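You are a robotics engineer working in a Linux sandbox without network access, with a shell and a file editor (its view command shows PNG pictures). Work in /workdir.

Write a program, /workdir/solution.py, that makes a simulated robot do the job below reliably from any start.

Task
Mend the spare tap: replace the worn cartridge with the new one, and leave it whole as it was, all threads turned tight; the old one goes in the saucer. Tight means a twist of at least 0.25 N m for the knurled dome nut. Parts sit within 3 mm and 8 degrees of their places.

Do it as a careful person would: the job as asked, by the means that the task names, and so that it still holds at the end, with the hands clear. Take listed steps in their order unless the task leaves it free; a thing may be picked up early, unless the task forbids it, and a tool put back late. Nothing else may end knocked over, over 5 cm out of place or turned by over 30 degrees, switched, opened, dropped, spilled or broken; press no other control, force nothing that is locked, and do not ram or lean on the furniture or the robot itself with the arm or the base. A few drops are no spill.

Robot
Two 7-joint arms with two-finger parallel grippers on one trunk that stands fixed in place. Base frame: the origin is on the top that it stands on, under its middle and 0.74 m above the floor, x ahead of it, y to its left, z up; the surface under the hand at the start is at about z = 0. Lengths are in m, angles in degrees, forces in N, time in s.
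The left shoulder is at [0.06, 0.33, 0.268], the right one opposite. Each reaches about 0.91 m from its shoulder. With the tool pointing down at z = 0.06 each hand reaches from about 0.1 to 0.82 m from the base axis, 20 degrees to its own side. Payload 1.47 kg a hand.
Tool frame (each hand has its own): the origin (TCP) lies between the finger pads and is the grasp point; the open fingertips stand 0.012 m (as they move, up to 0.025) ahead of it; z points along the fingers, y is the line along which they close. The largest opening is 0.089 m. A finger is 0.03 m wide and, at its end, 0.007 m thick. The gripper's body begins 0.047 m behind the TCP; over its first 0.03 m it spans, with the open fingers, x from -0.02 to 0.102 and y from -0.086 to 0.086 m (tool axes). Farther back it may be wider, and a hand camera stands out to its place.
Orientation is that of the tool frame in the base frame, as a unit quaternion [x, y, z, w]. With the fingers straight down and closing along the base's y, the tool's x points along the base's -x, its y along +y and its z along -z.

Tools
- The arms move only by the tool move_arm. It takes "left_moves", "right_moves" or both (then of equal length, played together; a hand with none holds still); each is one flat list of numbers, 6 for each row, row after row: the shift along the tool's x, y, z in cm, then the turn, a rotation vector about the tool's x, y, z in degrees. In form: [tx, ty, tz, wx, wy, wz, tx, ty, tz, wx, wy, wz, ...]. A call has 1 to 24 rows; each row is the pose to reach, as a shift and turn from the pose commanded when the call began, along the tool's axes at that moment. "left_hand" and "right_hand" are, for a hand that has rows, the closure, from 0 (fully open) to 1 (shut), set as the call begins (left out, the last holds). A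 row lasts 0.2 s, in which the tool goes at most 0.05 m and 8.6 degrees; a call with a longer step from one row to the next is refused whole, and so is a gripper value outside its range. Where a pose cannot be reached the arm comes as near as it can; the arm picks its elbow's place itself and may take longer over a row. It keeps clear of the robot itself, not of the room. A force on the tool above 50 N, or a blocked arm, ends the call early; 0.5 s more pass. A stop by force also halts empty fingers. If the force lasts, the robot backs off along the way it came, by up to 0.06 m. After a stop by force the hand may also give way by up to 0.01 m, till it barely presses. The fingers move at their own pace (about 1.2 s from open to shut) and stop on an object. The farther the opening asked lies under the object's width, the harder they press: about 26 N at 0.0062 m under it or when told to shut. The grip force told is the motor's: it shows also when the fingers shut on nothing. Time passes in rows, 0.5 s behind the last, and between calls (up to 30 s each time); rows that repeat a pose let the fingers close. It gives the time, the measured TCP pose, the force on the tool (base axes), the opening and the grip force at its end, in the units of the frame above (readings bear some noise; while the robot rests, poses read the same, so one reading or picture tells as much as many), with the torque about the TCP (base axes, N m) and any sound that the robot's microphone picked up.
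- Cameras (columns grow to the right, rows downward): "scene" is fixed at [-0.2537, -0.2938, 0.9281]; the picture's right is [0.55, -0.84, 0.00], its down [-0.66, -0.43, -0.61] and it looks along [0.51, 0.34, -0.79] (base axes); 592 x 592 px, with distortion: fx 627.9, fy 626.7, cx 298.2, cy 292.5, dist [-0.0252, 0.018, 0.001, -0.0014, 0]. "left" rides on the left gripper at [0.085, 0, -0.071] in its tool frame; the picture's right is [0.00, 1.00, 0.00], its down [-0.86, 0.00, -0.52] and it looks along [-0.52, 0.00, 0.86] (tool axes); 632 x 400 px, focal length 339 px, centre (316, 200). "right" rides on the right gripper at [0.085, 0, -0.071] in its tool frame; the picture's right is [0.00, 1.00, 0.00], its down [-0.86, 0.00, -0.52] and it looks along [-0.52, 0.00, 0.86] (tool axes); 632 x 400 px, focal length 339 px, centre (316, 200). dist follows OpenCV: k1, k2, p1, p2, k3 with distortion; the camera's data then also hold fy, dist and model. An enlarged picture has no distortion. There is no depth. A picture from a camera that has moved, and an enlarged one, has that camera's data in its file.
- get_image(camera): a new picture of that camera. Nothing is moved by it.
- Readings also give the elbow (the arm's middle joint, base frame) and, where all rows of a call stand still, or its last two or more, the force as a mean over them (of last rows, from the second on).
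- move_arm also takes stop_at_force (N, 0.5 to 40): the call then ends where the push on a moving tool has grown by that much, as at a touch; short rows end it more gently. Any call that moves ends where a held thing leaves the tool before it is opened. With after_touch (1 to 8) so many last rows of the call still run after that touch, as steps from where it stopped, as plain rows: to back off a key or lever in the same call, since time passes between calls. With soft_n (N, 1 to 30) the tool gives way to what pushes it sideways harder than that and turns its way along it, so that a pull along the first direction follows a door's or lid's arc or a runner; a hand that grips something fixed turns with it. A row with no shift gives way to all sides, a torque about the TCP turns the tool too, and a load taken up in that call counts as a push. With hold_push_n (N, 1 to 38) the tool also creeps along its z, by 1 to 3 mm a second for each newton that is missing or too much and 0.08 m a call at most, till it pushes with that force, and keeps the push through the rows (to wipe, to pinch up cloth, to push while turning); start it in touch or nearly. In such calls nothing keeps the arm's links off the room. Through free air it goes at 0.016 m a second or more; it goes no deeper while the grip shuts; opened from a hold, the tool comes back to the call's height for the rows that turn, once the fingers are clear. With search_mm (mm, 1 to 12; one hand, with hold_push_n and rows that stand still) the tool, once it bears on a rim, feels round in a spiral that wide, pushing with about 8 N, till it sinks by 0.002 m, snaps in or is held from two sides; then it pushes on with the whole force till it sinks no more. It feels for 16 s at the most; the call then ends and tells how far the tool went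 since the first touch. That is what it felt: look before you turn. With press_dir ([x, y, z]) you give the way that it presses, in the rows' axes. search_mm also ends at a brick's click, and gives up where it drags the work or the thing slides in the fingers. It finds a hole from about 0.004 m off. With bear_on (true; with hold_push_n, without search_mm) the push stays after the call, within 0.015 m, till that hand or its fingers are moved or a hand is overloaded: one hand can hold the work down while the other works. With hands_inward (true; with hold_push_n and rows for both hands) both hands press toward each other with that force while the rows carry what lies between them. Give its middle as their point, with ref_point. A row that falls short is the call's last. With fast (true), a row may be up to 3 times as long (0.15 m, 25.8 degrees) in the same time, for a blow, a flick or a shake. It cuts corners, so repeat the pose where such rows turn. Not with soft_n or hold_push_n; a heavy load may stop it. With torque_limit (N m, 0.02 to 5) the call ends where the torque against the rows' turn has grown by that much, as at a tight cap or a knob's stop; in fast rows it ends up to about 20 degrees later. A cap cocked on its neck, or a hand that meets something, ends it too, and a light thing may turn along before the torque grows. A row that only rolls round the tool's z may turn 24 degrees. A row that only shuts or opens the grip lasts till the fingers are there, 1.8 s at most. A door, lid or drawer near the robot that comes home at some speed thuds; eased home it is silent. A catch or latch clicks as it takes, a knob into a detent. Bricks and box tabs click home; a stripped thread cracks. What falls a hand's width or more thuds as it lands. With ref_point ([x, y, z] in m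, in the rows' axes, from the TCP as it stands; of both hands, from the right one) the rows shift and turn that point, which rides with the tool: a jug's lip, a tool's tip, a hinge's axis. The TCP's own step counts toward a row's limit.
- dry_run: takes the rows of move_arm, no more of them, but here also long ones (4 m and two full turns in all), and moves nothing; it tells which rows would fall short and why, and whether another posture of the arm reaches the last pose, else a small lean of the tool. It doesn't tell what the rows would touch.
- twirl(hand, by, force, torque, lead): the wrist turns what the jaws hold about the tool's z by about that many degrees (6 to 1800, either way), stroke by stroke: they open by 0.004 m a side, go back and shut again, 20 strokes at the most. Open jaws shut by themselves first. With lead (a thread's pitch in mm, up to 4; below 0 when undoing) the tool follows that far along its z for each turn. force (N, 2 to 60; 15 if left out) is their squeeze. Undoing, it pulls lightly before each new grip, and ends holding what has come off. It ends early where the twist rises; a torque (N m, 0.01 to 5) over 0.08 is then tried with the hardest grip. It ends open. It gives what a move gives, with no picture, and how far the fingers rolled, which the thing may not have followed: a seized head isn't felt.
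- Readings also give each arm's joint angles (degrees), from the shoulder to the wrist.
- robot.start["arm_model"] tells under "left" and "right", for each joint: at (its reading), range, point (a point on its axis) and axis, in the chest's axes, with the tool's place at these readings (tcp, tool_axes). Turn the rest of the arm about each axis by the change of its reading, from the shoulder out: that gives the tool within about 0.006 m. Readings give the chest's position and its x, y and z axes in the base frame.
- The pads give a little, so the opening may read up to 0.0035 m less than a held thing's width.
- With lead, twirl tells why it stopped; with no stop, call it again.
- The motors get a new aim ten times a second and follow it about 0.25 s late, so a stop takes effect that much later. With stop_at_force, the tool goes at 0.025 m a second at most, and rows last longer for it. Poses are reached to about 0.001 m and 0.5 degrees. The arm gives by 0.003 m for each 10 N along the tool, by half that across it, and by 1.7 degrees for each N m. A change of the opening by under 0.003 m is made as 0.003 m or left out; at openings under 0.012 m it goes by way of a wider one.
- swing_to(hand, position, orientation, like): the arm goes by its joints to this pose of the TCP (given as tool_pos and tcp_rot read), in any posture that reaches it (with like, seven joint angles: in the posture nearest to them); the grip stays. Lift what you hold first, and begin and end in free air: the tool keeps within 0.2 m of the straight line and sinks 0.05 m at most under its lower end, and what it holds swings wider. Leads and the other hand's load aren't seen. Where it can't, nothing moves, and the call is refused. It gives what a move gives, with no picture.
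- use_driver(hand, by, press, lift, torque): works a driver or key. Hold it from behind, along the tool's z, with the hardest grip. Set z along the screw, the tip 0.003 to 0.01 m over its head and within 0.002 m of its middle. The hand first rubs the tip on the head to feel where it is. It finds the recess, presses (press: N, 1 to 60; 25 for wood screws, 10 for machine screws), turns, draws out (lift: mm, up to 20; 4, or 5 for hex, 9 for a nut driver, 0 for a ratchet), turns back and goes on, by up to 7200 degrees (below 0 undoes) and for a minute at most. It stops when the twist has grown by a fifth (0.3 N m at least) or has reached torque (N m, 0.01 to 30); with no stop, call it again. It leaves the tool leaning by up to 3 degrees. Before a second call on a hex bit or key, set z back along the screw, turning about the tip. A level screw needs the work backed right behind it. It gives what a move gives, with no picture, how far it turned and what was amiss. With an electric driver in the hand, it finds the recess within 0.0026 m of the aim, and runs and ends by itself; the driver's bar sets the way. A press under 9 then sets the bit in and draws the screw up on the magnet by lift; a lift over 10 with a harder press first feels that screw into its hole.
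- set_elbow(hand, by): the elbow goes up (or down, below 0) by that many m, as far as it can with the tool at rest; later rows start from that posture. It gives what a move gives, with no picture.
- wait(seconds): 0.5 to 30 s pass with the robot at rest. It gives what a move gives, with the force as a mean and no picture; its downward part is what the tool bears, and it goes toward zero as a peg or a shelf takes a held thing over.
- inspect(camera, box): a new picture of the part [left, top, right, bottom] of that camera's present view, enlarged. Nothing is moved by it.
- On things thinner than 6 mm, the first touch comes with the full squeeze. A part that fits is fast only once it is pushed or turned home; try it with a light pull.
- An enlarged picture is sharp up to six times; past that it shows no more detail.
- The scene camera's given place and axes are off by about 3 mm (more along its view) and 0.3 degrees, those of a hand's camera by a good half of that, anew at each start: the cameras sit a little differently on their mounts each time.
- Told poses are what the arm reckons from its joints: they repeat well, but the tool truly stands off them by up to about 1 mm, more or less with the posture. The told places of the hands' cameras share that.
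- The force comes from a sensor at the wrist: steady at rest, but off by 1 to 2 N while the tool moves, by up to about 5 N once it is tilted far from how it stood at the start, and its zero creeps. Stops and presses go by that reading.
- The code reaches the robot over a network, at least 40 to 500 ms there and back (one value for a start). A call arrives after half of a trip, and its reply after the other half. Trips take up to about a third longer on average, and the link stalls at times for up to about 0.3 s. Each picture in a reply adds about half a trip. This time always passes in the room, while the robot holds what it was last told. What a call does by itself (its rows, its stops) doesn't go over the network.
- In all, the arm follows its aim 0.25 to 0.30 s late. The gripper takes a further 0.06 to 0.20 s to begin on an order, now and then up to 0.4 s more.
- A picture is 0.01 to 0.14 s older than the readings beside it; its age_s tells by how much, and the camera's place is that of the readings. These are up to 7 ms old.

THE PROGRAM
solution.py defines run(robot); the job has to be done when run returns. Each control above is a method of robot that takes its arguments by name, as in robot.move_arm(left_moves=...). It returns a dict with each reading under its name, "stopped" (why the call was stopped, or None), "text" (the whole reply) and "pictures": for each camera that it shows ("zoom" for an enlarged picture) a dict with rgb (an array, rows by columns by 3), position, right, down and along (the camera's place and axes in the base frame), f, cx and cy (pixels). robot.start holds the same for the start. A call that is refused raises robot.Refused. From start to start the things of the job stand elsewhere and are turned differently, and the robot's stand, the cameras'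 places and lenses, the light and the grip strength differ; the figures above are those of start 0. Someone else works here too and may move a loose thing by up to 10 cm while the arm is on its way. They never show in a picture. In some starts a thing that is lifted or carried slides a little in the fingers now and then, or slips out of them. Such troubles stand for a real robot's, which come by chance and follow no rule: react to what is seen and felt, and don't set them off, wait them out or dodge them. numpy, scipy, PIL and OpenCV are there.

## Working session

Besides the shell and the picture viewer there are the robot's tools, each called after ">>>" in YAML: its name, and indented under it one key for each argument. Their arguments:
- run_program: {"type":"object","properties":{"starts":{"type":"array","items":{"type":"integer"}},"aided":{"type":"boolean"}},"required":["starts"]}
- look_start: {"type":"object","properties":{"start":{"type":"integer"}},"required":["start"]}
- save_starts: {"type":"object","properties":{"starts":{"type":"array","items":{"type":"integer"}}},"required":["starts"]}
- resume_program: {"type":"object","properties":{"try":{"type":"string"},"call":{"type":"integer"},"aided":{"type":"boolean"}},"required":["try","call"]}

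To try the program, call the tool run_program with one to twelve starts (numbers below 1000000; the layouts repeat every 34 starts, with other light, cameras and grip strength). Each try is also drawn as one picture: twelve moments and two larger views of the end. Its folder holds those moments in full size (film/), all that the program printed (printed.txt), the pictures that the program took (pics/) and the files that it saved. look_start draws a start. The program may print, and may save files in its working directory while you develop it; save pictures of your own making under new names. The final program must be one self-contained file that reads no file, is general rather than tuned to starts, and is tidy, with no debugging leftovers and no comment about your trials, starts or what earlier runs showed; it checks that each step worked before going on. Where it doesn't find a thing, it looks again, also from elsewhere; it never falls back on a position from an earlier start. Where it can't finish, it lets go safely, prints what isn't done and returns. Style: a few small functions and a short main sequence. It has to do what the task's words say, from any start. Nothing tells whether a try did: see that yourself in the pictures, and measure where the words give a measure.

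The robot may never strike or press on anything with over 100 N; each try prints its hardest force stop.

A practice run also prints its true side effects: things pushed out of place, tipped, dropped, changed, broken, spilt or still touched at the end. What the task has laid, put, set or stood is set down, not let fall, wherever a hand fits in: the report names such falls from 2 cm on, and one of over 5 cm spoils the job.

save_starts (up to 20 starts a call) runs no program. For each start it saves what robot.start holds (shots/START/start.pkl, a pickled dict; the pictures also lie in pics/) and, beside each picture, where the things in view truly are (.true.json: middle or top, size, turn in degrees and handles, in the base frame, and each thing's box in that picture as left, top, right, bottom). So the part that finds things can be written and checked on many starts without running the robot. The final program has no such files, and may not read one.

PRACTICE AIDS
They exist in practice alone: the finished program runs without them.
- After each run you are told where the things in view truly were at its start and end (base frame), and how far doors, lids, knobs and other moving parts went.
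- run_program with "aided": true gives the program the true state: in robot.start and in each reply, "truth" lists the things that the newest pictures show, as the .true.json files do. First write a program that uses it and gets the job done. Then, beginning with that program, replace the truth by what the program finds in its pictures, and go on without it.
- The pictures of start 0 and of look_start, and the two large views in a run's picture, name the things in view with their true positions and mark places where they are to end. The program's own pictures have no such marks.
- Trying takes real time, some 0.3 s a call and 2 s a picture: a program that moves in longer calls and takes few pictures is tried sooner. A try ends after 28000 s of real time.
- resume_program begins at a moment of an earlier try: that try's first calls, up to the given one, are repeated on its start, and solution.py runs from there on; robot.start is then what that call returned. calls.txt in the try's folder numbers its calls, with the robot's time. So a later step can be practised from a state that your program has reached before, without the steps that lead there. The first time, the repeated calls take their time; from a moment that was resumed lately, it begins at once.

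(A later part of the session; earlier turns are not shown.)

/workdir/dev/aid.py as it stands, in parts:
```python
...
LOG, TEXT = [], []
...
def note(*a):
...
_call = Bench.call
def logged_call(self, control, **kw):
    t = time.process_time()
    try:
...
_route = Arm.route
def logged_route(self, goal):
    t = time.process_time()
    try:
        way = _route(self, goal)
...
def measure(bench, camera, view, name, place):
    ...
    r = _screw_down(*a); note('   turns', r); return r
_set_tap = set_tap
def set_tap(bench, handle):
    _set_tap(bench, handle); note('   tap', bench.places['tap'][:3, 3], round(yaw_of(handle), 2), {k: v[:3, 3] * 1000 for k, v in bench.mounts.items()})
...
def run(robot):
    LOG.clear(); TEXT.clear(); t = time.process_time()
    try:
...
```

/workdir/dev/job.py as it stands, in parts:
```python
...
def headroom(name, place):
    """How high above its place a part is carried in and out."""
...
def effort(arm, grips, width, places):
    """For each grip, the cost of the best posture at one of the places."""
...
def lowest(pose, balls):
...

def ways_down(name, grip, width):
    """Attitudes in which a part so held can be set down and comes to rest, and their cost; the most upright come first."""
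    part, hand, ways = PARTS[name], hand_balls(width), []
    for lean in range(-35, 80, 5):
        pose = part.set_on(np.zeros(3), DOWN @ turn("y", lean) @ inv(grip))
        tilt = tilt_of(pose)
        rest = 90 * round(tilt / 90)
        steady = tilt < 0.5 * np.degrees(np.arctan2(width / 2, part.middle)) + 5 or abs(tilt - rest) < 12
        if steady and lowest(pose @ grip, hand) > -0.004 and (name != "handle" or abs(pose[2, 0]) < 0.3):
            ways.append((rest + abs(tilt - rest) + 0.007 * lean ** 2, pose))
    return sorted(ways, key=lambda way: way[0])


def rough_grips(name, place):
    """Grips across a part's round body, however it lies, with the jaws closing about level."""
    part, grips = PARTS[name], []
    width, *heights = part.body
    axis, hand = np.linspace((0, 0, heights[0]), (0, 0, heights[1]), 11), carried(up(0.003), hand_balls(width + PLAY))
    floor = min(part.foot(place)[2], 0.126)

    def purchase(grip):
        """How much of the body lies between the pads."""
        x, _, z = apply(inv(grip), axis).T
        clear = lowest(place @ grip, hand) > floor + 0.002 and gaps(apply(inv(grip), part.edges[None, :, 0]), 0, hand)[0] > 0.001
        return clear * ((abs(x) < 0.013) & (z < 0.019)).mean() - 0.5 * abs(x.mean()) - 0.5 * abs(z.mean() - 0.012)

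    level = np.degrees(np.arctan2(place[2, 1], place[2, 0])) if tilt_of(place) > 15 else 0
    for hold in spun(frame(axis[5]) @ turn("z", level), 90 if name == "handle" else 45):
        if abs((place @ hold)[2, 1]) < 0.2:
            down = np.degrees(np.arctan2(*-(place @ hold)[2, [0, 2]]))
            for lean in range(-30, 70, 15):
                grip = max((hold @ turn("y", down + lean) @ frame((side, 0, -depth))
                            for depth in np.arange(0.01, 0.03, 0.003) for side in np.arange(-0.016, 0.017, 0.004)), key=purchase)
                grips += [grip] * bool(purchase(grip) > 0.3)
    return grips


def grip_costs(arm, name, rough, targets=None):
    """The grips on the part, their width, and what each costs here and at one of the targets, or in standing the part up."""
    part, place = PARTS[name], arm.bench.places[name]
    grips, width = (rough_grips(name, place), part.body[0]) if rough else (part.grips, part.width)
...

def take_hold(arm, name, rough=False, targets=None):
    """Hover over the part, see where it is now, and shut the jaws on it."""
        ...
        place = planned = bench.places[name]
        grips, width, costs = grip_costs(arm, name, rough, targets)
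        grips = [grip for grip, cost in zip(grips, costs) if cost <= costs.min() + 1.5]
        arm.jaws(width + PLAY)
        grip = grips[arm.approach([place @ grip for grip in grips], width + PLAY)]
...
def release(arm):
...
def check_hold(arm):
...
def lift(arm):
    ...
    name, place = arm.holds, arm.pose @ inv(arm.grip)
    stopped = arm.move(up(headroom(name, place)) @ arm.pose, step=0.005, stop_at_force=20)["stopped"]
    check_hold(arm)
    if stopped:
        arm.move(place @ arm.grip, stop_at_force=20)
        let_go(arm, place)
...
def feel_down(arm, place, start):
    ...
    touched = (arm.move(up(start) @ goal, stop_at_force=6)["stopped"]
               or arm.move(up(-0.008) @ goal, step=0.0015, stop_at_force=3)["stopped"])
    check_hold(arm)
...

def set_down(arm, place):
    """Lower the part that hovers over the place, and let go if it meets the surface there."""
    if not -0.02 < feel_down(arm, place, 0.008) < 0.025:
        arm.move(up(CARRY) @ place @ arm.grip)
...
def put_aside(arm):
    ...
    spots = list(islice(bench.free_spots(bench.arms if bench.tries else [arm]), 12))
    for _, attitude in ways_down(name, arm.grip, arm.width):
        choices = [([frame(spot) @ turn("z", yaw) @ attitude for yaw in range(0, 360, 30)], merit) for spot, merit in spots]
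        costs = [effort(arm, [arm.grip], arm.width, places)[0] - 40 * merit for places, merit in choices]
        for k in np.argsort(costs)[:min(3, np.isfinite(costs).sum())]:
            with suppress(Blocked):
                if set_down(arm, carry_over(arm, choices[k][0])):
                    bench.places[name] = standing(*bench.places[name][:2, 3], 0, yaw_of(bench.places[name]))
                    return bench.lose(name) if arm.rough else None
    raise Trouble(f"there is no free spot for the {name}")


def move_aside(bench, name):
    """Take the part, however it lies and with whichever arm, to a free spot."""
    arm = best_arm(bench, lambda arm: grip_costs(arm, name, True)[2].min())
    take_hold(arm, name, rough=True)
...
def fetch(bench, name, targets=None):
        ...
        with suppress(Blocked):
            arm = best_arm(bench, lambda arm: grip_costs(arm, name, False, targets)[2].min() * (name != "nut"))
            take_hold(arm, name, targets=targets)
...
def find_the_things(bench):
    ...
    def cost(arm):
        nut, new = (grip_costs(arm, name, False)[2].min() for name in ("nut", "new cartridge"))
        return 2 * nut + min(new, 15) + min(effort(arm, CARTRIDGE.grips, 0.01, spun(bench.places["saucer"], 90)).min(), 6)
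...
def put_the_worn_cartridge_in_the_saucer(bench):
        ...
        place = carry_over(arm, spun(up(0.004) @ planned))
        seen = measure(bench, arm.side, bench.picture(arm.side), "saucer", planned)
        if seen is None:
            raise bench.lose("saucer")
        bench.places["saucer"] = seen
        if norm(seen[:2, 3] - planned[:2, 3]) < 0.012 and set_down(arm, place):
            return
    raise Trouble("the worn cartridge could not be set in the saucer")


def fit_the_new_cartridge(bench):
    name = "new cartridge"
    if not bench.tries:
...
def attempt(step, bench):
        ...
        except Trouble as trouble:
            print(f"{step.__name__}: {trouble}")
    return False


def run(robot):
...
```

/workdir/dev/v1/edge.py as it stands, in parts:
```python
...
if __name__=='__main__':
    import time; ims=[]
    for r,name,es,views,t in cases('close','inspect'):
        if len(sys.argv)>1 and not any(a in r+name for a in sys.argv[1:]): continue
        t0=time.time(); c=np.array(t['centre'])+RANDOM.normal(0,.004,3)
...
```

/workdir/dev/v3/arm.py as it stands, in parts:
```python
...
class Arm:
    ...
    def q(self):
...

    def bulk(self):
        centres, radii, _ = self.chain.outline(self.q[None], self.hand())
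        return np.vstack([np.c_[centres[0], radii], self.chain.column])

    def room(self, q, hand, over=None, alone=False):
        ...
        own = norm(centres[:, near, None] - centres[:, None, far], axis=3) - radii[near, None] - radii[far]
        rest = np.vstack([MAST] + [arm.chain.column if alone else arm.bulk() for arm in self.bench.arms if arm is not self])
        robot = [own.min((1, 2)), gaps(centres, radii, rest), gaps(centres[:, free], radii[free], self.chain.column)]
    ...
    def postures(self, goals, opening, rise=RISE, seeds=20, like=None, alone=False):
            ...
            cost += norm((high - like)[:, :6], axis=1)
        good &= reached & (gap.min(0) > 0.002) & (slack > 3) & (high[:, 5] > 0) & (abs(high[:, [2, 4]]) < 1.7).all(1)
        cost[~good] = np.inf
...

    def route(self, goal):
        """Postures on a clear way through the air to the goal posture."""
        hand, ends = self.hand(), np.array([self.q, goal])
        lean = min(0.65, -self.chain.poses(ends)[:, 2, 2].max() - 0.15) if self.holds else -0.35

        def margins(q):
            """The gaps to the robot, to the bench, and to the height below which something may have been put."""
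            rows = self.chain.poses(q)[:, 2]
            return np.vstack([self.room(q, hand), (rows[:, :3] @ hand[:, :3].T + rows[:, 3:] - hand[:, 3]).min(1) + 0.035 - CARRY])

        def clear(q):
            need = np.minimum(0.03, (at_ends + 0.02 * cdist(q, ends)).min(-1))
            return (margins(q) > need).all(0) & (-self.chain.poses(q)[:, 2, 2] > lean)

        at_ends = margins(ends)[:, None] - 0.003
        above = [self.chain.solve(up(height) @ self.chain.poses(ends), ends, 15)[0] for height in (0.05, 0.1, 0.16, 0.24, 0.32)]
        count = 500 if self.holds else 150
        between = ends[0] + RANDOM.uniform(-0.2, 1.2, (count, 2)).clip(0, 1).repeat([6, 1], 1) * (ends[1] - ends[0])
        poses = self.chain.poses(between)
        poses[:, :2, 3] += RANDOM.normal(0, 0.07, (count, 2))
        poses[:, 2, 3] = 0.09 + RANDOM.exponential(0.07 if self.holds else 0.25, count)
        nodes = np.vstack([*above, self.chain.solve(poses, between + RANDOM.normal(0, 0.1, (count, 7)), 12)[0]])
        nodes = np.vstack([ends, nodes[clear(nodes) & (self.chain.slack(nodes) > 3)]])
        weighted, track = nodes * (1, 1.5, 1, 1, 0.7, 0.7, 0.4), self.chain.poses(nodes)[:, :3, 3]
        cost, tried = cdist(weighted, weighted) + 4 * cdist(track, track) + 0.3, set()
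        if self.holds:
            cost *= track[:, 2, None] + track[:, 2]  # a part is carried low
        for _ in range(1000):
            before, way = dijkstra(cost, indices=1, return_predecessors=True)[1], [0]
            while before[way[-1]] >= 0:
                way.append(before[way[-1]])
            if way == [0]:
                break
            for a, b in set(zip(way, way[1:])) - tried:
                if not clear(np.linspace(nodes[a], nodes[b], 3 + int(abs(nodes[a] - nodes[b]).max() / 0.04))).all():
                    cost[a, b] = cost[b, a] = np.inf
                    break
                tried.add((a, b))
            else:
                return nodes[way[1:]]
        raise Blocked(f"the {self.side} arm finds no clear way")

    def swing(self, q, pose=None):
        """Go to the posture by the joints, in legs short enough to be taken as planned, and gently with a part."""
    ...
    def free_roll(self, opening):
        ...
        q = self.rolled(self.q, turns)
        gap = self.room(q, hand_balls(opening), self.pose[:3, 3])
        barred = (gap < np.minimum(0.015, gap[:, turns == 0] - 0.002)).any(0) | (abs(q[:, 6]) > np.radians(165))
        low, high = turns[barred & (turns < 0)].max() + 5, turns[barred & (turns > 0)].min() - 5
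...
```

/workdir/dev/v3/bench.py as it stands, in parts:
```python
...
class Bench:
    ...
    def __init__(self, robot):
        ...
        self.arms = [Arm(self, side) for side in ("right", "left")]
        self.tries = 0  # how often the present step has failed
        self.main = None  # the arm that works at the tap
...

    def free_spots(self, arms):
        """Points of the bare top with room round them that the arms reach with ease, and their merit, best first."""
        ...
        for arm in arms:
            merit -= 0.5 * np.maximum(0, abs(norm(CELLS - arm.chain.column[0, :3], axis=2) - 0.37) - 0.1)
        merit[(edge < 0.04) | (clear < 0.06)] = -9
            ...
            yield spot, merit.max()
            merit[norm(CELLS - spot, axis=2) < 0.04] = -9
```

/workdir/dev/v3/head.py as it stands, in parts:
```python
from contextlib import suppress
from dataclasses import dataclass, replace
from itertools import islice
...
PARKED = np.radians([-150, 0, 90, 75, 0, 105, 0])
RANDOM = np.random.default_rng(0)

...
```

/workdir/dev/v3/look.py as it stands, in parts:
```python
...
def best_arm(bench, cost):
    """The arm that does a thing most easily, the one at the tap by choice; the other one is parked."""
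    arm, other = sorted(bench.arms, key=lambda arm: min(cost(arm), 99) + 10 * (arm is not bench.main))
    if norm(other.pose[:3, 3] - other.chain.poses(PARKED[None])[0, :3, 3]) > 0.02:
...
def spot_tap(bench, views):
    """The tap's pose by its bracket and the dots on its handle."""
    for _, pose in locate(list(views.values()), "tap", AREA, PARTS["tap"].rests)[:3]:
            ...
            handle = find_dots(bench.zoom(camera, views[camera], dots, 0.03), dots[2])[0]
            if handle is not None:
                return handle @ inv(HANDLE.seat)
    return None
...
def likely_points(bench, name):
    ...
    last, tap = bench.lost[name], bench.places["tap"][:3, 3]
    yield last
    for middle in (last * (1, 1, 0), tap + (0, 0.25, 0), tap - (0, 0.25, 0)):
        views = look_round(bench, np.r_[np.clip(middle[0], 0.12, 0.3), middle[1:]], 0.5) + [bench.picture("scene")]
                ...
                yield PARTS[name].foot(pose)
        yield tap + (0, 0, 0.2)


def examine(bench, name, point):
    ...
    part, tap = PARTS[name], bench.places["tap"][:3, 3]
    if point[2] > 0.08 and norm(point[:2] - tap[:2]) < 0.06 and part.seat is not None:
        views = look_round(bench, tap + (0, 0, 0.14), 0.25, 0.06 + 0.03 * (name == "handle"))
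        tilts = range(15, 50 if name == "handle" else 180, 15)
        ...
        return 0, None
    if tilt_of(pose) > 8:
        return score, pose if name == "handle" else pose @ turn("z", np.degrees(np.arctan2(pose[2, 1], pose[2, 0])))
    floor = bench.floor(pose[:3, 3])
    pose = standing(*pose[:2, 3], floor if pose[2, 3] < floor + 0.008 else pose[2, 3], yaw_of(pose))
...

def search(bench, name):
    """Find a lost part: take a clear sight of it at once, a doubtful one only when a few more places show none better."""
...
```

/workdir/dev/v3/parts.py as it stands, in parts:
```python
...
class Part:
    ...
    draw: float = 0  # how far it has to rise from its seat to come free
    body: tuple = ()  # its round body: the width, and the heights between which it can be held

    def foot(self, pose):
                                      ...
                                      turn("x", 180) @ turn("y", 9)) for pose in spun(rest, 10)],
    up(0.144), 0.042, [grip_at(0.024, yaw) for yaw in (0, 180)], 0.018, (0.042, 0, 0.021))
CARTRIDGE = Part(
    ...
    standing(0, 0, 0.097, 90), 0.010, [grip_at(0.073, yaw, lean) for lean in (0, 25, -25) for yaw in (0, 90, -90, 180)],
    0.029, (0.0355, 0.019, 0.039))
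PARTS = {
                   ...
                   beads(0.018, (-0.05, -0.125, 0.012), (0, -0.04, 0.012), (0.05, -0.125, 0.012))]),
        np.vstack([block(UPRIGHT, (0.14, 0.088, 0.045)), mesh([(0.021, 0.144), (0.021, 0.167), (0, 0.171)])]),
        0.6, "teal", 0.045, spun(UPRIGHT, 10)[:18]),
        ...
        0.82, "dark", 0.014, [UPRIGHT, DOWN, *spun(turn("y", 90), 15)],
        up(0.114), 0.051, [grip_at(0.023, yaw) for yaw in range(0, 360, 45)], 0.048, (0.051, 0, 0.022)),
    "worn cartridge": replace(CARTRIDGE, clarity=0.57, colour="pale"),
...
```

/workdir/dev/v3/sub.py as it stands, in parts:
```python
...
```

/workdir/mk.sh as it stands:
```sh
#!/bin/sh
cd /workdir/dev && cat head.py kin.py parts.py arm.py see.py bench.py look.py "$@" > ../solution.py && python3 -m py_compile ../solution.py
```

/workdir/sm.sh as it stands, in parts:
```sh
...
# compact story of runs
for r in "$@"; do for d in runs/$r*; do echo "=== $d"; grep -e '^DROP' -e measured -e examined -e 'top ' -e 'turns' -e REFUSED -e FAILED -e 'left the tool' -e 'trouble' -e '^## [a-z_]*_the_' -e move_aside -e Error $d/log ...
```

```bash
cd /workdir/dev; python3 - <<'E'
from sub import sub
s=open('arm.py').read()
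a=s.index("    def route(self, goal):"); b=s.index("    def swing(self")
new='''    def route(self, goal):
        """Postures on a clear way through the air to the goal posture: a roomy one, low with a part, if there is any."""
        for margin, height in ((0.03, 0.07 if self.holds else 0.25), (0.018, 0.18)):
            way = self.way_through(self.waypoints(goal, height), margin)
            if way is not None:
                return way
        raise Blocked(f"the {self.side} arm finds no clear way")

    def waypoints(self, goal, height):
        """The present posture, the goal posture, and others scattered between and above them."""
        ends, count = np.array([self.q, goal]), 400
        above = [self.chain.solve(up(rise) @ self.chain.poses(ends), ends, 15)[0] for rise in (0.05, 0.1, 0.16, 0.24, 0.32)]
        between = ends[0] + RANDOM.uniform(-0.2, 1.2, (count, 2)).clip(0, 1).repeat([6, 1], 1) * (ends[1] - ends[0])
        between[::2, 6] = RANDOM.uniform(-2.8, 2.8, count // 2)
        poses = self.chain.poses(between)
        poses[:, :2, 3] += RANDOM.normal(0, 0.07, (count, 2))
        poses[:, 2, 3] = 0.09 + RANDOM.exponential(height, count)
        others = np.vstack([*above, self.chain.solve(poses, between + RANDOM.normal(0, 0.1, (count, 7)), 12)[0]])
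        return np.vstack([ends, others[self.chain.slack(others) > 3]])

    def way_through(self, nodes, margin):
        """The shortest clear way from the first posture to the second by way of the others, or None."""
        hand, ends = self.hand(), nodes[:2]
        lean = min(0.65, -self.chain.poses(ends)[:, 2, 2].max() - 0.15) if self.holds else -0.35

        def margins(q):
            """The gaps to the robot, to the bench, and to the height below which something may have been put."""
            rows = self.chain.poses(q)[:, 2]
            return np.vstack([self.room(q, hand), (rows[:, :3] @ hand[:, :3].T + rows[:, 3:] - hand[:, 3]).min(1) + 0.035 - CARRY])

        def clear(q):
            need = np.minimum(margin, (at_ends + 0.02 * cdist(q, ends)).min(-1))
            return (margins(q) > need).all(0) & (-self.chain.poses(q)[:, 2, 2] > lean)

        at_ends = margins(ends)[:, None] - 0.003
        nodes, weights = np.vstack([ends, nodes[2:][clear(nodes[2:])]]), (1, 1.5, 1, 1, 0.7, 0.7, 0.4)
        length, track, tried = cdist(nodes * weights, nodes * weights), self.chain.poses(nodes)[:, :3, 3], set()
        cost = (length + 4 * cdist(track, track) + 0.3) * (track[:, 2, None] + track[:, 2] if self.holds else 0.4)
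        for _ in range(150):
            before, way = dijkstra(cost, indices=1, return_predecessors=True)[1], [0]
            while before[way[-1]] >= 0:
                way.append(before[way[-1]])
            if way == [0]:
                break
            legs = set(zip(way, way[1:])) - tried
            for a, b in legs:
                line = np.linspace(nodes[a], nodes[b], 3 + int(abs(nodes[a] - nodes[b]).max() / 0.04))
                barred = line[~clear(line)]
                if len(barred):
                    off = norm((nodes - barred[len(barred) // 2]) * weights, axis=1)
                    cost += PEN * np.exp((length - off - off[:, None]) / EPS) * np.minimum(1, np.minimum(off, off[:, None]) / NEAR)
                    cost[a, b] = cost[b, a] = np.inf
                else:
                    tried.add((a, b))
            if legs <= tried:
                return nodes[way[1:]]
        return None

'''
open('arm.py','w').write(s[:a]+new+s[b:])
E
cd ..; ./mk.sh job.py aid.py; cd dev; cat > t_route.py <<'E'
from rest import *
import re, os
if not os.path.exists('/tmp/cases.pkl'):
    cases=[]
    for run in sorted(glob.glob('/workdir/runs/02[24]*')):
        last=0; seen=set(); lines=open(run+'/log.txt').read().split('\n'); L=None
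        for i,l in enumerate(lines):
            m=re.match(r'(\d+) ',l)
            if m: last=int(m.group(1))
            if 'route FAILED' in l and last not in seen:
                seen.add(last); g=np.array(re.findall(r'\[([^\[\]]*)\]',l)[1].split(),float); cases.append((os.path.basename(run),last,l.split()[2],np.radians(g),'F'))
    out=[]
    for run,call,side,g,k in cases:
        b=restore(run,call); b.robot=None; out.append((run,call,side,g,b))
    pickle.dump(out,open('/tmp/cases.pkl','wb'))
C=pickle.load(open('/tmp/cases.pkl','rb'))
for S.PEN,S.EPS,S.NEAR in eval(sys.argv[1]):
    o=[]
    for run,call,side,g,b in C:
        a=[a for a in b.arms if a.side==side][0]; t=time.process_time()
        try: w=S._route(a,g); r='%d/%.2f'%(len(w),a.chain.poses(w)[:,2,3].max())
        except Blocked: r='X'
        o.append('%s:%s %.1fs'%(run[-3:],r,time.process_time()-t))
    print(S.PEN,S.EPS,S.NEAR,' | '.join(o),flush=True)
E
timeout 550 python3 t_route.py "[(0,.05,.2),(.1,.03,.2),(.3,.03,.2),(.3,.1,.2)]"
```

```text
0 0.05 0.2 238:3/0.14 2.8s | 274:X 2.8s | 278:X 2.8s | 282:3/0.14 2.7s | 282:X 2.8s | 282:X 2.6s | 290:X 4.6s | 290:X 4.8s | 290:X 4.9s
0.1 0.03 0.2 238:3/0.17 0.5s | 274:4/0.12 0.6s | 278:4/0.12 2.2s | 282:3/0.17 2.1s | 282:X 3.2s | 282:X 2.8s | 290:X 4.4s | 290:3/0.37 4.0s | 290:X 4.3s
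0.3 0.03 0.2 238:5/0.18 0.5s | 274:5/0.15 0.8s | 278:3/0.18 2.7s | 282:3/0.18 0.9s | 282:X 3.3s | 282:X 3.1s | 290:3/0.68 0.8s | 290:3/0.61 1.3s | 290:3/0.32 4.0s
0.3 0.1 0.2 238:7/0.23 0.5s | 274:4/0.33 1.2s | 278:5/0.30 1.4s | 282:5/0.20 0.9s | 282:X 3.7s | 282:X 3.6s | 290:3/0.41 0.7s | 290:4/0.31 1.1s | 290:3/0.52 0.7s
```

```bash
cd /workdir/dev; cat > t_r2.py <<'E'
from rest import *
C=pickle.load(open('/tmp/cases.pkl','rb')); run,call,side,g,b=C[4]; a=[a for a in b.arms if a.side==side][0]
print(np.degrees(a.q).round(),np.degrees(g).round(), a.chain.poses(np.array([a.q,g]))[:,:3,2:].round(2).reshape(2,-1))
n=a.waypoints(g,0.18); r=a.room(n,a.hand()); P=a.chain.poses(n); ok=(r>0.018).all(0)&(-P[:,2,2]>.65)
for lo in range(-40,80,15):
    s=(np.degrees(n[:,0])>=lo)&(np.degrees(n[:,0])<lo+15); print(lo,s.sum(),(s&ok).sum(),(r[0,s]>.018).sum(),(r[1,s]>.018).sum(),(-P[s,2,2]>.65).sum(), np.median(P[s,:3,3],0))
E
python3 t_r2.py
```

```text
[ -28.   -1.  -11.  144.  -25.   31. -103.] [  73.   26.   -9.  107.  -14.   42. -105.] [[-0.02  0.37  0.26  0.62 -0.97  0.1 ]
 [ 0.25  0.34  0.   -0.18 -0.97  0.1 ]]
-40 52 26 52 26 52 [0.37  0.638 0.199]
-25 48 31 48 31 48 [0.428 0.566 0.17 ]
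-10 28 11 28 11 28 [0.455 0.491 0.19 ]
5 43 3 43 3 43 [0.56  0.35  0.179]
20 42 4 42 4 42 [0.54  0.212 0.226]
35 41 8 41 8 41 [0.529 0.069 0.2  ]
50 55 30 55 30 55 [ 0.443 -0.074  0.215]
65 79 78 79 78 79 [ 0.353 -0.171  0.194]
```

```bash
cd /workdir/dev; python3 - <<'E'
from sub import sub
sub('arm.py',("RANDOM.normal(0, 0.07, (count, 2))","RANDOM.normal(0, 0.12, (count, 2))"),("np.array([self.q, goal]), 400","np.array([self.q, goal]), 500"))
E
cd ..; ./mk.sh job.py aid.py; cd dev; timeout 550 python3 t_route.py "[(.3,.05,.2),(.3,.05,.2),(.5,.07,.2),(.5,.07,.2),(.3,.1,.01),(.3,.1,.01)]"
```

```text
0.3 0.05 0.2 238:6/0.15 0.5s | 274:4/0.15 0.9s | 278:2/0.10 1.5s | 282:3/0.20 0.7s | 282:4/0.21 2.6s | 282:X 3.2s | 290:3/0.65 0.5s | 290:3/0.55 0.6s | 290:3/0.59 0.4s
0.3 0.05 0.2 238:6/0.16 0.7s | 274:4/0.13 0.5s | 278:6/0.12 1.1s | 282:3/0.21 0.8s | 282:X 3.4s | 282:4/0.18 3.1s | 290:2/0.59 0.3s | 290:2/0.58 0.3s | 290:3/0.56 0.9s
0.5 0.07 0.2 238:6/0.15 0.6s | 274:4/0.20 0.6s | 278:5/0.16 0.6s | 282:5/0.20 1.3s | 282:X 3.6s | 282:4/0.35 3.0s | 290:3/0.49 0.3s | 290:3/0.52 0.3s | 290:3/0.66 0.6s
0.5 0.07 0.2 238:4/0.13 0.4s | 274:5/0.13 0.4s | 278:5/0.17 1.2s | 282:6/0.23 0.9s | 282:5/0.26 3.3s | 282:5/0.23 2.7s | 290:3/0.63 0.6s | 290:3/0.50 0.4s | 290:3/0.57 0.4s
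0.3 0.1 0.01 238:6/0.17 2.5s | 274:5/0.14 0.6s | 278:3/0.17 1.9s | 282:5/0.25 0.9s | 282:X 3.4s | 282:5/0.26 3.2s | 290:3/0.60 0.4s | 290:3/0.55 0.5s | 290:3/0.59 0.4s
0.3 0.1 0.01 238:6/0.16 0.6s | 274:5/0.12 0.5s | 278:4/0.34 1.3s | 282:5/0.24 1.1s | 282:X 3.3s | 282:4/0.15 2.2s | 290:3/0.64 0.4s | 290:3/0.60 0.4s | 290:3/0.35 0.5s
```

```bash
cd /workdir/dev; python3 - <<'E'
from sub import sub
sub('head.py',("from contextlib import suppress\n","import time\nfrom contextlib import suppress\n"),
 ("RANDOM = ","PATIENCE = 1800  # seconds of computing after which no step is tried again\nRANDOM = "))
sub('arm.py',("cost += PEN * np.exp((length - off - off[:, None]) / EPS) * np.minimum(1, np.minimum(off, off[:, None]) / NEAR)",
 "cost += 0.4 * np.exp((length - off - off[:, None]) / 0.07)  # shun every leg that passes near there"),
("""    def bulk(self):
        centres, radii, _ = self.chain.outline(self.q[None], self.hand())
        return np.vstack([np.c_[centres[0], radii], self.chain.column])
""","""    def bulk(self, q):
        \"\"\"Balls of the arm in that posture, with the berth that the other arm has to give it.\"\"\"
        centres, radii, _ = self.chain.outline(q[None], self.hand())
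        return np.vstack([np.c_[centres[0], radii], self.chain.column]) + (0, 0, 0, 0.014)
"""),
("[arm.chain.column if alone else arm.bulk() for arm in","[arm.bulk(PARKED if alone else arm.q) for arm in"),
("good &= reached & (gap.min(0) > 0.002) & (slack > 3)","good &= reached & (gap[0] > 0.002) & (gap[1] > 0.002 - 0.002 * min(self.bench.tries, 6)) & (slack > 3)\n        good &= 1"),
("good &= 1 & (high[:, 5] > 0)","good &= (high[:, 5] > 0)"),
("""        gap = self.room(q, hand_balls(opening), self.pose[:3, 3])
        barred = (gap < np.minimum(0.015, gap[:, turns == 0] - 0.002))""","""        gap = self.room(q, np.vstack([carried(up(-rise), hand_balls(opening)) for rise in (0, 0.035, 0.07)]), self.pose[:3, 3])
        barred = (gap < np.minimum([[0.008], [0.015]], gap[:, turns == 0] - 0.002))"""),
)
sub('parts.py',("    body: tuple = ()  # its round body: the width, and the heights between which it can be held\n",
 "    holds: dict = None  # for each width, the places where it can be held as it lies: z runs along it, y from jaw to jaw\n    topple: float = 0  # the tilt from which it surely falls back upright\n"),
("0.018, (0.042, 0, 0.021))","""0.018,
    {0.042: spun(up(0.0105), 30), 0.0145: [LEVER @ up(along) @ turn("z", yaw) for along in (0.022, 0.055) for yaw in (0, 180)],
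     0.0065: [LEVER @ up(along) @ turn("z", yaw) for along in (0.022, 0.055) for yaw in (90, -90)]}, 38)"""),
("0.029, (0.0355, 0.019, 0.039))","0.029, {0.0355: spun(up(0.029)), 0.0105: spun(up(0.06), 90)}, 24)"),
("0.048, (0.051, 0, 0.022))","0.048, {0.051: spun(up(0.011))}, 35)"),
("np.vstack([block(UPRIGHT, (0.14, 0.088, 0.045)), mesh([(0.021, 0.144), (0.021, 0.167), (0, 0.171)])]),",
 """np.vstack([block(UPRIGHT, (0.184, 0.088, 0.003)), block(up(0.043), (0.14, 0.088, 0.002)),
                   mesh([(0.029, 0.046), (0.029, 0.048), (0, 0.048)]), mesh([(0.021, 0.144), (0.021, 0.167), (0, 0.171)])]),"""))
sub('bench.py',("abs(norm(CELLS - arm.chain.column[0, :3], axis=2) - 0.37) - 0.1)","abs(norm(CELLS - arm.chain.column[0, :3], axis=2) - 0.42) - 0.15)"),
("merit[norm(CELLS - spot, axis=2) < 0.04] = -9","merit[norm(CELLS - spot, axis=2) < 0.06] = -9"),
("        self.tries = 0 ","        self.deadline = time.process_time() + PATIENCE\n        self.tries = 0 "),
("    def free_spots(self, arms):",'''    def has_room(self, name, place):
        """Whether all of the part would there be over the bare top, clear of all else."""
        balls = carried(place, PARTS[name].balls)
        others = np.vstack([self.things(), MAST] + [arm.chain.column for arm in self.arms])
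        return at_cells(self.open, balls).min() > 0.04 and gaps(balls[None, :, :3], balls[:, 3], others)[0] > 0.02

    def free_spots(self, arms):'''))
sub('look.py',("""            if handle is not None:
                return handle @ inv(HANDLE.seat)""","""            if handle is not None and norm(handle[:2, 3] - pose[:2, 3]) < 0.02 and abs(handle[:3, 0] @ pose[:3, 0]) > 0.94:
                return handle @ inv(HANDLE.seat)"""),
("\"\"\"The tap's pose by its bracket and the dots on its handle.\"\"\"","\"\"\"The tap's pose, where its bracket and the dots on its handle agree.\"\"\""),
("""    yield last
""","""    if last[2] > 0.08 and norm(last[:2] - tap[:2]) < 0.11:
        yield tap + (0, 0, 0.14)
    yield last * (1, 1, 0)
"""),
("        yield tap + (0, 0, 0.2)\n","        yield tap + (0, 0, 0.14)\n"),
("""    if point[2] > 0.08 and norm(point[:2] - tap[:2]) < 0.06 and part.seat is not None:
        views = look_round(bench, tap + (0, 0, 0.14), 0.25,""","""    if point[2] > 0.1 and part.seat is not None:
        views = look_round(bench, point, 0.25,"""),
("""    if tilt_of(pose) > 8:
""","""    if tilt_of(pose) > 8:
        pose = up(max(0, bench.floor(part.foot(pose)) - part.foot(pose)[2])) @ pose
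"""),
("def search(bench, name):","def search(bench, name):"),
)
s=open('look.py').read()
s=s.rstrip('\n')+'''


def confirm(arm, name):
    """See where the part is from where the hand stands; if it does not show from there, go and look for it."""
    bench = arm.bench
    seen = measure(bench, arm.side, bench.picture(arm.side), name, bench.places[name])
    if seen is None:
        bench.lose(name)
        return search(bench, name)
    bench.places[name] = seen


'''
open('look.py','w').write(s)
s=open('job.py').read()
a=s.index("def ways_down("); b=s.index("def take_hold(")
s=s[:a]+'''def ways_down(name, grip, width):
    """Attitudes in which a part so held can be set down and comes to rest, and their cost; the most upright come first."""
    part, hand, ways = PARTS[name], np.vstack([hand_balls(width), hand_balls(width + PLAY)]), []
    for axis, lean in [("y", lean) for lean in range(-35, 80, 5)] + [("x", lean) for lean in range(-60, 61, 5) if lean]:
        pose = part.set_on(np.zeros(3), DOWN @ turn(axis, lean) @ inv(grip))
        tilt = tilt_of(pose)
        rest = 0 if tilt < part.topple else 90 if 68 < tilt < 100 else 180 if tilt > 150 else None
        if rest is not None and lowest(pose @ grip, hand) > -0.004 and (name != "handle" or abs(pose[2, 0]) < 0.3):
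            ways.append((rest + abs(tilt - rest) + 0.007 * lean ** 2, pose))
    return sorted(ways, key=lambda way: way[0])


def rough_grips(name, place, width):
    """Grips on a part, however it lies, at its holds of that width; they cost more the less they hold and set right."""
    part, grips, costs = PARTS[name], [], []
    ajar, shut = hand_balls(width + PLAY), hand_balls(width)
    floor, skin = min(part.foot(place)[2], 0.126), part.edges[::3, 0]

    def purchase(grip):
        """How much of the hold lies between the pads."""
        x, _, z = apply(inv(grip) @ hold, np.linspace((0, 0, -0.01), (0, 0, 0.01), 11)).T
        points = apply(inv(grip), skin)[None]
        clear = lowest(place @ grip, shut) > floor + 0.002 and gaps(points, 0, ajar) > 0.002 and gaps(points, 0, shut) > -0.0055
        return np.all(clear) * ((abs(x) < 0.013) & (z < 0.019)).mean() - 0.5 * abs(x.mean()) - 0.5 * abs(z.mean() - 0.012)

    for hold in part.holds[width]:
        if abs((place @ hold)[2, 1]) < (0.2 if width > 0.02 else 0.6):
            down = np.degrees(np.arctan2(*-(place @ hold)[2, [0, 2]]))
            for lean in range(-30, 70, 15):
                grip = max((hold @ turn("y", down + lean) @ frame((side, 0, -depth))
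                            for depth in np.arange(0.01, 0.03, 0.003) for side in np.arange(-0.016, 0.017, 0.004)), key=purchase)
                if purchase(grip) > 0.3:
                    grips.append(grip)
                    costs.append(12 * (1 - purchase(grip)) + 0.3 * min([200] + [way[0] for way in ways_down(name, grip, width)]))
    return grips, np.array(costs)


def best_grips(arm, name, rough=False, targets=None):
    """The least cost of gripping the part and having it at one of the targets, and the width and the grips that go with it."""
    part, place, found = PARTS[name], arm.bench.places[name], [(np.inf, 0, [])]
    arm.bench.wanted = name
    for width in part.holds if rough else [part.width]:
        grips, costs = rough_grips(name, place, width) if rough else (part.grips, 0)
        if grips:
            costs += effort(arm, grips, width, [place]) + RANDOM.uniform(0, 2 * rough + arm.bench.tries, len(grips))
            if targets:
                costs += np.minimum(effort(arm, grips, width, targets), 50)
            found.append((costs.min(), width, [grip for grip, cost in zip(grips, costs) if cost <= costs.min() + 1.5]))
    return min(found, key=lambda choice: choice[0])


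'''+s[b:]
open('job.py','w').write(s)
sub('job.py',("""        grips, width, costs = grip_costs(arm, name, rough, targets)
        grips = [grip for grip, cost in zip(grips, costs) if cost <= costs.min() + 1.5]
""","""        _, width, grips = best_grips(arm, name, rough, targets)
        if not grips:
            raise Blocked(f"the {arm.side} hand has no grip on the {name}")
"""),
("""    stopped = arm.move(up(headroom(name, place)) @ arm.pose, step=0.005, stop_at_force=20)["stopped"]
    check_hold(arm)
    if stopped:
""","""    goal = up(headroom(name, place)) @ arm.pose
    arm.move(goal, step=0.005, stop_at_force=20)
    check_hold(arm)
    if arm.pose[2, 3] < goal[2, 3] - 0.01:
"""),
("or arm.move(up(-0.008) @ goal, step=0.0015","or arm.move(up(-0.018 if arm.rough else -0.008) @ goal, step=0.0015"),
("""def set_down(arm, place):
    \"\"\"Lower the part that hovers over the place, and let go if it meets the surface there.\"\"\"
    if not -0.02 < feel_down(arm, place, 0.008) < 0.025:""","""def set_down(arm, place, within=0.025):
    \"\"\"Lower the part that hovers over the place, and let go if it meets the surface there.\"\"\"
    if not -0.02 < feel_down(arm, place, 0.008) < within:"""),
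("""    \"\"\"Set the held part on a free spot of the bench, as upright as the grip allows.\"\"\"""","""    \"\"\"Set the held part on a free spot of the bench, as upright as the grip allows; failing that, straight below.\"\"\""""),
("""    for _, attitude in ways_down(name, arm.grip, arm.width):
        choices = [([frame(spot) @ turn("z", yaw) @ attitude for yaw in range(0, 360, 30)], merit) for spot, merit in spots]
        costs = [effort(arm, [arm.grip], arm.width, places)[0] - 40 * merit for places, merit in choices]
        for k in np.argsort(costs)[:min(3, np.isfinite(costs).sum())]:
            with suppress(Blocked):
                if set_down(arm, carry_over(arm, choices[k][0])):
""","""    ways = ways_down(name, arm.grip, arm.width)
    for _, attitude in ways[:3] + ways[3::4]:
        choices = [[frame(spot) @ turn("z", yaw) @ attitude for yaw in range(0, 360, 30)] for spot, _ in spots]
        choices = [[place for place in places if bench.has_room(name, place)] for places in choices]
        costs = [effort(arm, [arm.grip], arm.width, places)[0] - 40 * merit if places else np.inf
                 for places, (_, merit) in zip(choices, spots)]
        for k in np.argsort(costs)[:min(2, np.isfinite(costs).sum())]:
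            with suppress(Blocked):
                if set_down(arm, carry_over(arm, choices[k])):
"""),
("""    raise Trouble(f"there is no free spot for the {name}")
""","""    arm.move(up(-arm.pose[2, 3]) @ arm.pose, step=0.004, stop_at_force=4)
    let_go(arm, arm.pose @ inv(arm.grip))
    raise bench.lose(name)
"""),
("grip_costs(arm, name, True)[2].min())","best_grips(arm, name, rough=True)[0])"),
("""grip_costs(arm, name, False, targets)[2].min() * (name != "nut"))""","""best_grips(arm, name, targets=targets)[0] if targets else 0)"""),
("(grip_costs(arm, name, False)[2].min() for name","(best_grips(arm, name)[0] for name"),
("""        seen = measure(bench, arm.side, bench.picture(arm.side), "saucer", planned)
        if seen is None:
            raise bench.lose("saucer")
        bench.places["saucer"] = seen
        if norm(seen[:2, 3] - planned[:2, 3]) < 0.012 and set_down(arm, place):
            return
    raise Trouble("the worn cartridge could not be set in the saucer")
""","""        seen = measure(bench, arm.side, bench.picture(arm.side), "saucer", planned)
        if seen is None or norm(seen[:2, 3] - planned[:2, 3]) < 0.012:
            break
        bench.places["saucer"] = seen
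    if not set_down(arm, place, 0.015):
        raise bench.lose("saucer")
    confirm(arm, name)
    confirm(arm, "saucer")
    if not bench.in_saucer(CARTRIDGE.foot(bench.places[name]), -0.01):
        raise Trouble("the worn cartridge is not in the saucer")
"""),
("""            print(f"{step.__name__}: {trouble}")
""","""            print(f"{step.__name__}: {trouble}")
            if time.process_time() > bench.deadline:
                break
"""),
)
sub('aid.py',("def logged_call(self, control, **kw):\n","class Overtime(Exception): pass\nT0 = [0]\ndef logged_call(self, control, **kw):\n    if time.time() - T0[0] > 1320: raise Overtime()\n"),
("def logged_route(self, goal):\n","def logged_route(self, goal):\n    if time.time() - T0[0] > 1320: raise Overtime()\n"),
("    LOG.clear(); TEXT.clear();","    T0[0] = time.time(); LOG.clear(); TEXT.clear();"),
("_set_tap = set_tap\n","""_take_hold = take_hold
def take_hold(arm, name, **k):
    place = arm.bench.places[name]
    _take_hold(arm, name, **k)
    if k.get('rough'): note('   gripped ', name, 'w', arm.width, 'o', arm['opening'], 'lean %.0f' % (180 - tilt_of(arm.pose)), 'at', apply(arm.grip, (0, 0, .015)).round(3), 'ways', [(round(c), round(tilt_of(p))) for c, p in ways_down(name, arm.grip, arm.width)[:2]])
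_set_tap = set_tap
"""))
E
sed -i "s/-e 'top '/-e 'top ' -e gripped/" ../sm.sh; cd ..; ./mk.sh job.py aid.py; cd dev; cat t_right.py
```

```text
from t_post import *
from solution import *
f,b=setup(int(sys.argv[1])); b.low=(b.open>0); b.bare=b.low&(CELLS[...,0]>-0.06)&(CELLS[...,0]<0.58)&(abs(CELLS[...,1])<0.65)
for a in b.arms: b.bare&=b.beside(a.chain.column)>0.02
b.main=arm=b.arms[1]
spots=list(islice(b.free_spots([arm]),12)); print([s[:2].round(2).tolist() for s,m in spots])
for name,att in (('new cartridge',turn('y',90)),('nut',turn('y',90)),('nut',DOWN),('handle',HANDLE.rests[36]),('handle',HANDLE.rests[72]),('handle',HANDLE.rests[108]),('nut',UPRIGHT),('handle',UPRIGHT),('new cartridge',UPRIGHT)):
    keep=dict(b.places); t=time.time()
    b.places[name]=place=PARTS[name].set_on(spots[0][0],turn('z',RANDOM.uniform(0,360))@att)
    grips,width,costs=grip_costs(arm,name,True); k=costs.argmin(); g=grips[k]
    lean=lambda p:(round(np.degrees(np.arctan2(p[2,0],-p[2,2]))),round(np.degrees(np.arcsin(p[2,1]))))
    ways=ways_down(name,g,width); del b.places[name]
    print(name,'tilt %.0f'%tilt_of(place),len(grips),'grips; width',width,'pick lean',lean(place@g),'tip',(apply(g,(0,0,.022))*1000).round(),'cost %.1f'%costs[k],'%.1fs'%(time.time()-t))
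    for c,a in ways[:3]:
        t=time.time(); cs=[effort(arm,[g],width,[frame(s)@turn('z',y)@a for y in range(0,360,30)])[0] for s,m in spots]
        print('    tilt %.0f'%tilt_of(a),lean(a@g),'hand %.1f'%(1000*lowest(a@g,hand_balls(width))),np.round(cs),'%.1fs'%(time.time()-t))
    b.places=keep
```

```bash
cd /workdir/dev; cat > t_right.py <<'E'
from rest import *
b=restore(sys.argv[1],int(sys.argv[2])); arm=b.main; b.tries=1
spots=list(islice(b.free_spots(b.arms),12)); print([s[:2].round(2).tolist() for s,m in spots])
for name,att in (('new cartridge',turn('y',90)),('nut',turn('y',90)),('nut',DOWN),('handle',HANDLE.rests[36]),('handle',HANDLE.rests[72]),('handle',HANDLE.rests[108]),('handle',HANDLE.rests[108]@turn('x',22)),('nut',UPRIGHT),('handle',UPRIGHT),('new cartridge',UPRIGHT)):
    keep=dict(b.places); t=time.time()
    b.places[name]=place=PARTS[name].set_on(spots[0][0],turn('z',RANDOM.uniform(0,360))@att)
    lean=lambda p:(round(np.degrees(np.arctan2(p[2,0],-p[2,2]))),round(np.degrees(np.arcsin(p[2,1]))))
    info={w:(len(g),round(float(min(c,default=0)))) for w in PARTS[name].holds for g,c in [rough_grips(name,place,w)]}; t=time.time()
    cost,width,grips=best_grips(arm,name,True); g=grips[0]
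    ways=ways_down(name,g,width); del b.places[name]
    print(name,'tilt %.0f'%tilt_of(place),info,'width',width,'pick lean',lean(place@g),'tip',(apply(g,(0,0,.022))*1000).round(),'cost %.1f'%cost,'%.1fs'%(time.time()-t))
    for c,a in ways[:2]:
        t=time.time(); cs=[effort(arm,[g],width,[frame(s)@turn('z',y)@a for y in range(0,360,30)])[0] for s,m in spots]
        print('    tilt %.0f'%tilt_of(a),lean(a@g),'hand %.1f'%(1000*lowest(a@g,hand_balls(width))),np.round(cs),'%.1fs'%(time.time()-t))
    b.places=keep
E
timeout 550 python3 t_right.py 024_start274 400
```

```text
[[0.26, 0.03], [0.38, -0.12], [0.44, -0.12], [0.15, 0.02], [0.36, -0.18], [0.33, -0.08], [0.42, -0.18], [0.5, -0.12], [0.29, -0.03], [0.33, -0.24], [0.01, 0.16], [0.05, 0.11]]
new cartridge tilt 90 {0.0355: (14, 2), 0.0105: (13, 4)} width 0.0355 pick lean (-15, 0) tip [ 9. -0. 27.] cost 14.7 0.5s
    tilt 5 (70, 0) hand 13.9 [inf inf 29. 33. 34. inf 28. 28. inf inf inf inf] 1.2s
    tilt 0 (75, 0) hand 2.2 [inf inf inf inf inf inf 36. 36. inf inf 42. inf] 1.2s
nut tilt 90 {0.051: (14, 2)} width 0.051 pick lean (-15, 0) tip [ 9. -0.  9.] cost 14.3 0.3s
    tilt 5 (70, 0) hand -2.5 [inf inf inf inf inf inf inf inf inf inf inf inf] 1.2s
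    tilt 10 (65, 0) hand -0.2 [32. inf 27. inf inf inf 27. 27. inf inf inf inf] 1.2s
nut tilt 180 {0.051: (56, 29)} width 0.051 pick lean (-15, 0) tip [-2. -2. 23.] cost 41.8 1.1s
    tilt 95 (70, 0) hand 9.4 [inf inf 31. 36. inf inf 30. 30. inf inf 41. inf] 1.3s
    tilt 90 (75, 0) hand -2.3 [inf inf inf inf inf inf inf inf inf inf inf inf] 1.2s
handle tilt 90 {0.042: (14, 7), 0.0145: (0, 0), 0.0065: (24, 17)} width 0.0065 pick lean (-15, 2) tip [42. -6. 28.] cost 20.6 0.7s
    tilt 31 (0, 60) hand 16.7 [24. 23. 23. 22. 26. 34. 23. 23. inf 24. inf 25.] 1.2s
    tilt 35 (0, 55) hand 17.7 [19. 18. 18. 18. 20. 21. 18. 18. 28. 19. inf 22.] 1.2s
handle tilt 90 {0.042: (14, 7), 0.0145: (0, 0), 0.0065: (24, 17)} width 0.042 pick lean (30, 9) tip [0. 6. 3.] cost 19.1 0.7s
    tilt 25 (-35, 0) hand 2.1 [11. 12. 12. 11. 12. 12. 12. 12. 11. 12. 12. 17.] 1.2s
    tilt 30 (-30, 0) hand 4.2 [ 6.  7.  7.  7.  7.  7.  7.  7.  9.  8.  7. 14.] 1.1s
handle tilt 171 {0.042: (84, 32), 0.0145: (0, 0), 0.0065: (0, 0)} width 0.042 pick lean (-30, 9) tip [ 0. 11. 14.] cost 43.2 1.8s
    tilt 90 (60, 0) hand -2.0 [26. inf 21. 27. 27. 39. 21. 21. inf inf 32. inf] 1.2s
    tilt 95 (55, 0) hand -0.5 [21. 24. 16. 21. 20. 27. 17. 16. 26. inf inf 22.] 1.2s
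handle tilt 156 {0.042: (28, 29), 0.0145: (0, 0), 0.0065: (0, 0)} width 0.042 pick lean (-30, 9) tip [ 0. 12. 15.] cost 37.3 0.7s
    tilt 93 (35, 0) hand 2.7 [ 7.  8.  8. 10.  8.  8.  8.  8.  9.  8.  8. 14.] 1.2s
    tilt 88 (40, 0) hand 1.9 [ 9. 10. 10. 12. 10. 10. 10. 10. 12. 10. 11. 14.] 1.2s
nut tilt 0 {0.051: (56, 3)} width 0.051 pick lean (0, 0) tip [-0.  0.  2.] cost 4.3 1.0s
    tilt 0 (0, 0) hand 3.3 [ 1.  1.  4.  3.  1.  1.  2. 14.  1.  2. inf  8.] 1.2s
    tilt 5 (-5, 0) hand 4.6 [ 1.  1.  3.  2.  2.  1.  2.  9.  1.  2.  9. 10.] 1.2s
handle tilt 0 {0.042: (68, 4), 0.0145: (28, 0), 0.0065: (0, 0)} width 0.0145 pick lean (0, 0) tip [43.  0. 19.] cost 2.2 1.8s
    tilt 0 (0, 0) hand 16.5 [1. 1. 2. 2. 1. 1. 1. 4. 1. 1. 5. 9.] 1.2s
    tilt 5 (-5, 0) hand 21.2 [ 1.  1.  3.  2.  1.  1.  2.  8.  1.  2. 13.  6.] 1.2s
new cartridge tilt 0 {0.0355: (56, 1), 0.0105: (28, 1)} width 0.0105 pick lean (0, 0) tip [-0.  0. 48.] cost 2.7 1.7s
    tilt 0 (0, 0) hand 45.2 [ 1.  1.  3.  1.  1.  1.  1. 10.  1.  1. inf  4.] 1.2s
    tilt 5 (-5, 0) hand 45.7 [1. 1. 2. 1. 1. 1. 2. 6. 1. 2. 7. 3.] 1.2s
```

```bash
cd /workdir/dev; python3 - <<'E'
from sub import sub
sub('job.py',("ways.append((rest + abs(tilt - rest) + 0.007 * lean ** 2, pose))","ways.append((0.5 * rest + 0.3 * abs(tilt - rest) + 0.005 * lean ** 2, pose))"),
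("costs.append(12 * (1 - purchase(grip)) + 0.3 * min([200] + [way[0] for way in ways_down(name, grip, width)]))","costs.append(20 * (1 - purchase(grip)) + min([100] + [way[0] for way in ways_down(name, grip, width)]))"))
sub('look.py',("min(cost(arm), 99)","min(cost(arm), 200)"))
E
cat > tumble.py <<'E'
# ---- dev only: tumbles a part on purpose, to practise standing it up
def drill(robot):
    bench = Bench(robot); rng = np.random.default_rng(int(robot.start['pictures']['scene']['f'] * 1000))
    name = rng.choice(NAMES)
    attempt(find_the_things, bench)
    attempt(take_off_the_handle, bench) if name == 'handle' else None
    if name == 'nut': attempt(take_off_the_handle, bench), attempt(take_off_the_nut, bench)
    if name == 'new cartridge': bench.lose(name)
    def throw(bench):
        arm = fetch(bench, name)
        spots = [s for s, _ in islice(bench.free_spots([arm]), 6)]; spot = spots[rng.integers(len(spots))]
        lean = turn('x', rng.choice([-1, 1]) * rng.uniform(55, 100)) @ turn('y', rng.uniform(-25, 25))
        arm.approach([standing(*spot[:2], 0.13, yaw) @ DOWN @ lean for yaw in range(0, 360, 30)], 0.05, rise=0)
        note('DROP', name, arm.pose[:3, 3]); arm.jaws(WIDE); bench.lose(release(arm))
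    def mend_the_fall(bench):
        stand_up(bench, name)
    for k in range(8):
        if not attempt(throw, bench) or not attempt(mend_the_fall, bench): break
        print('stood up', k, 'at', bench.state['time_s'])
_run = drill
NAMES = ['handle'] * 5 + ['nut', 'new cartridge']
E
cd ..; ./mk.sh job.py aid.py tumble.py
```

```text
(no output)
```

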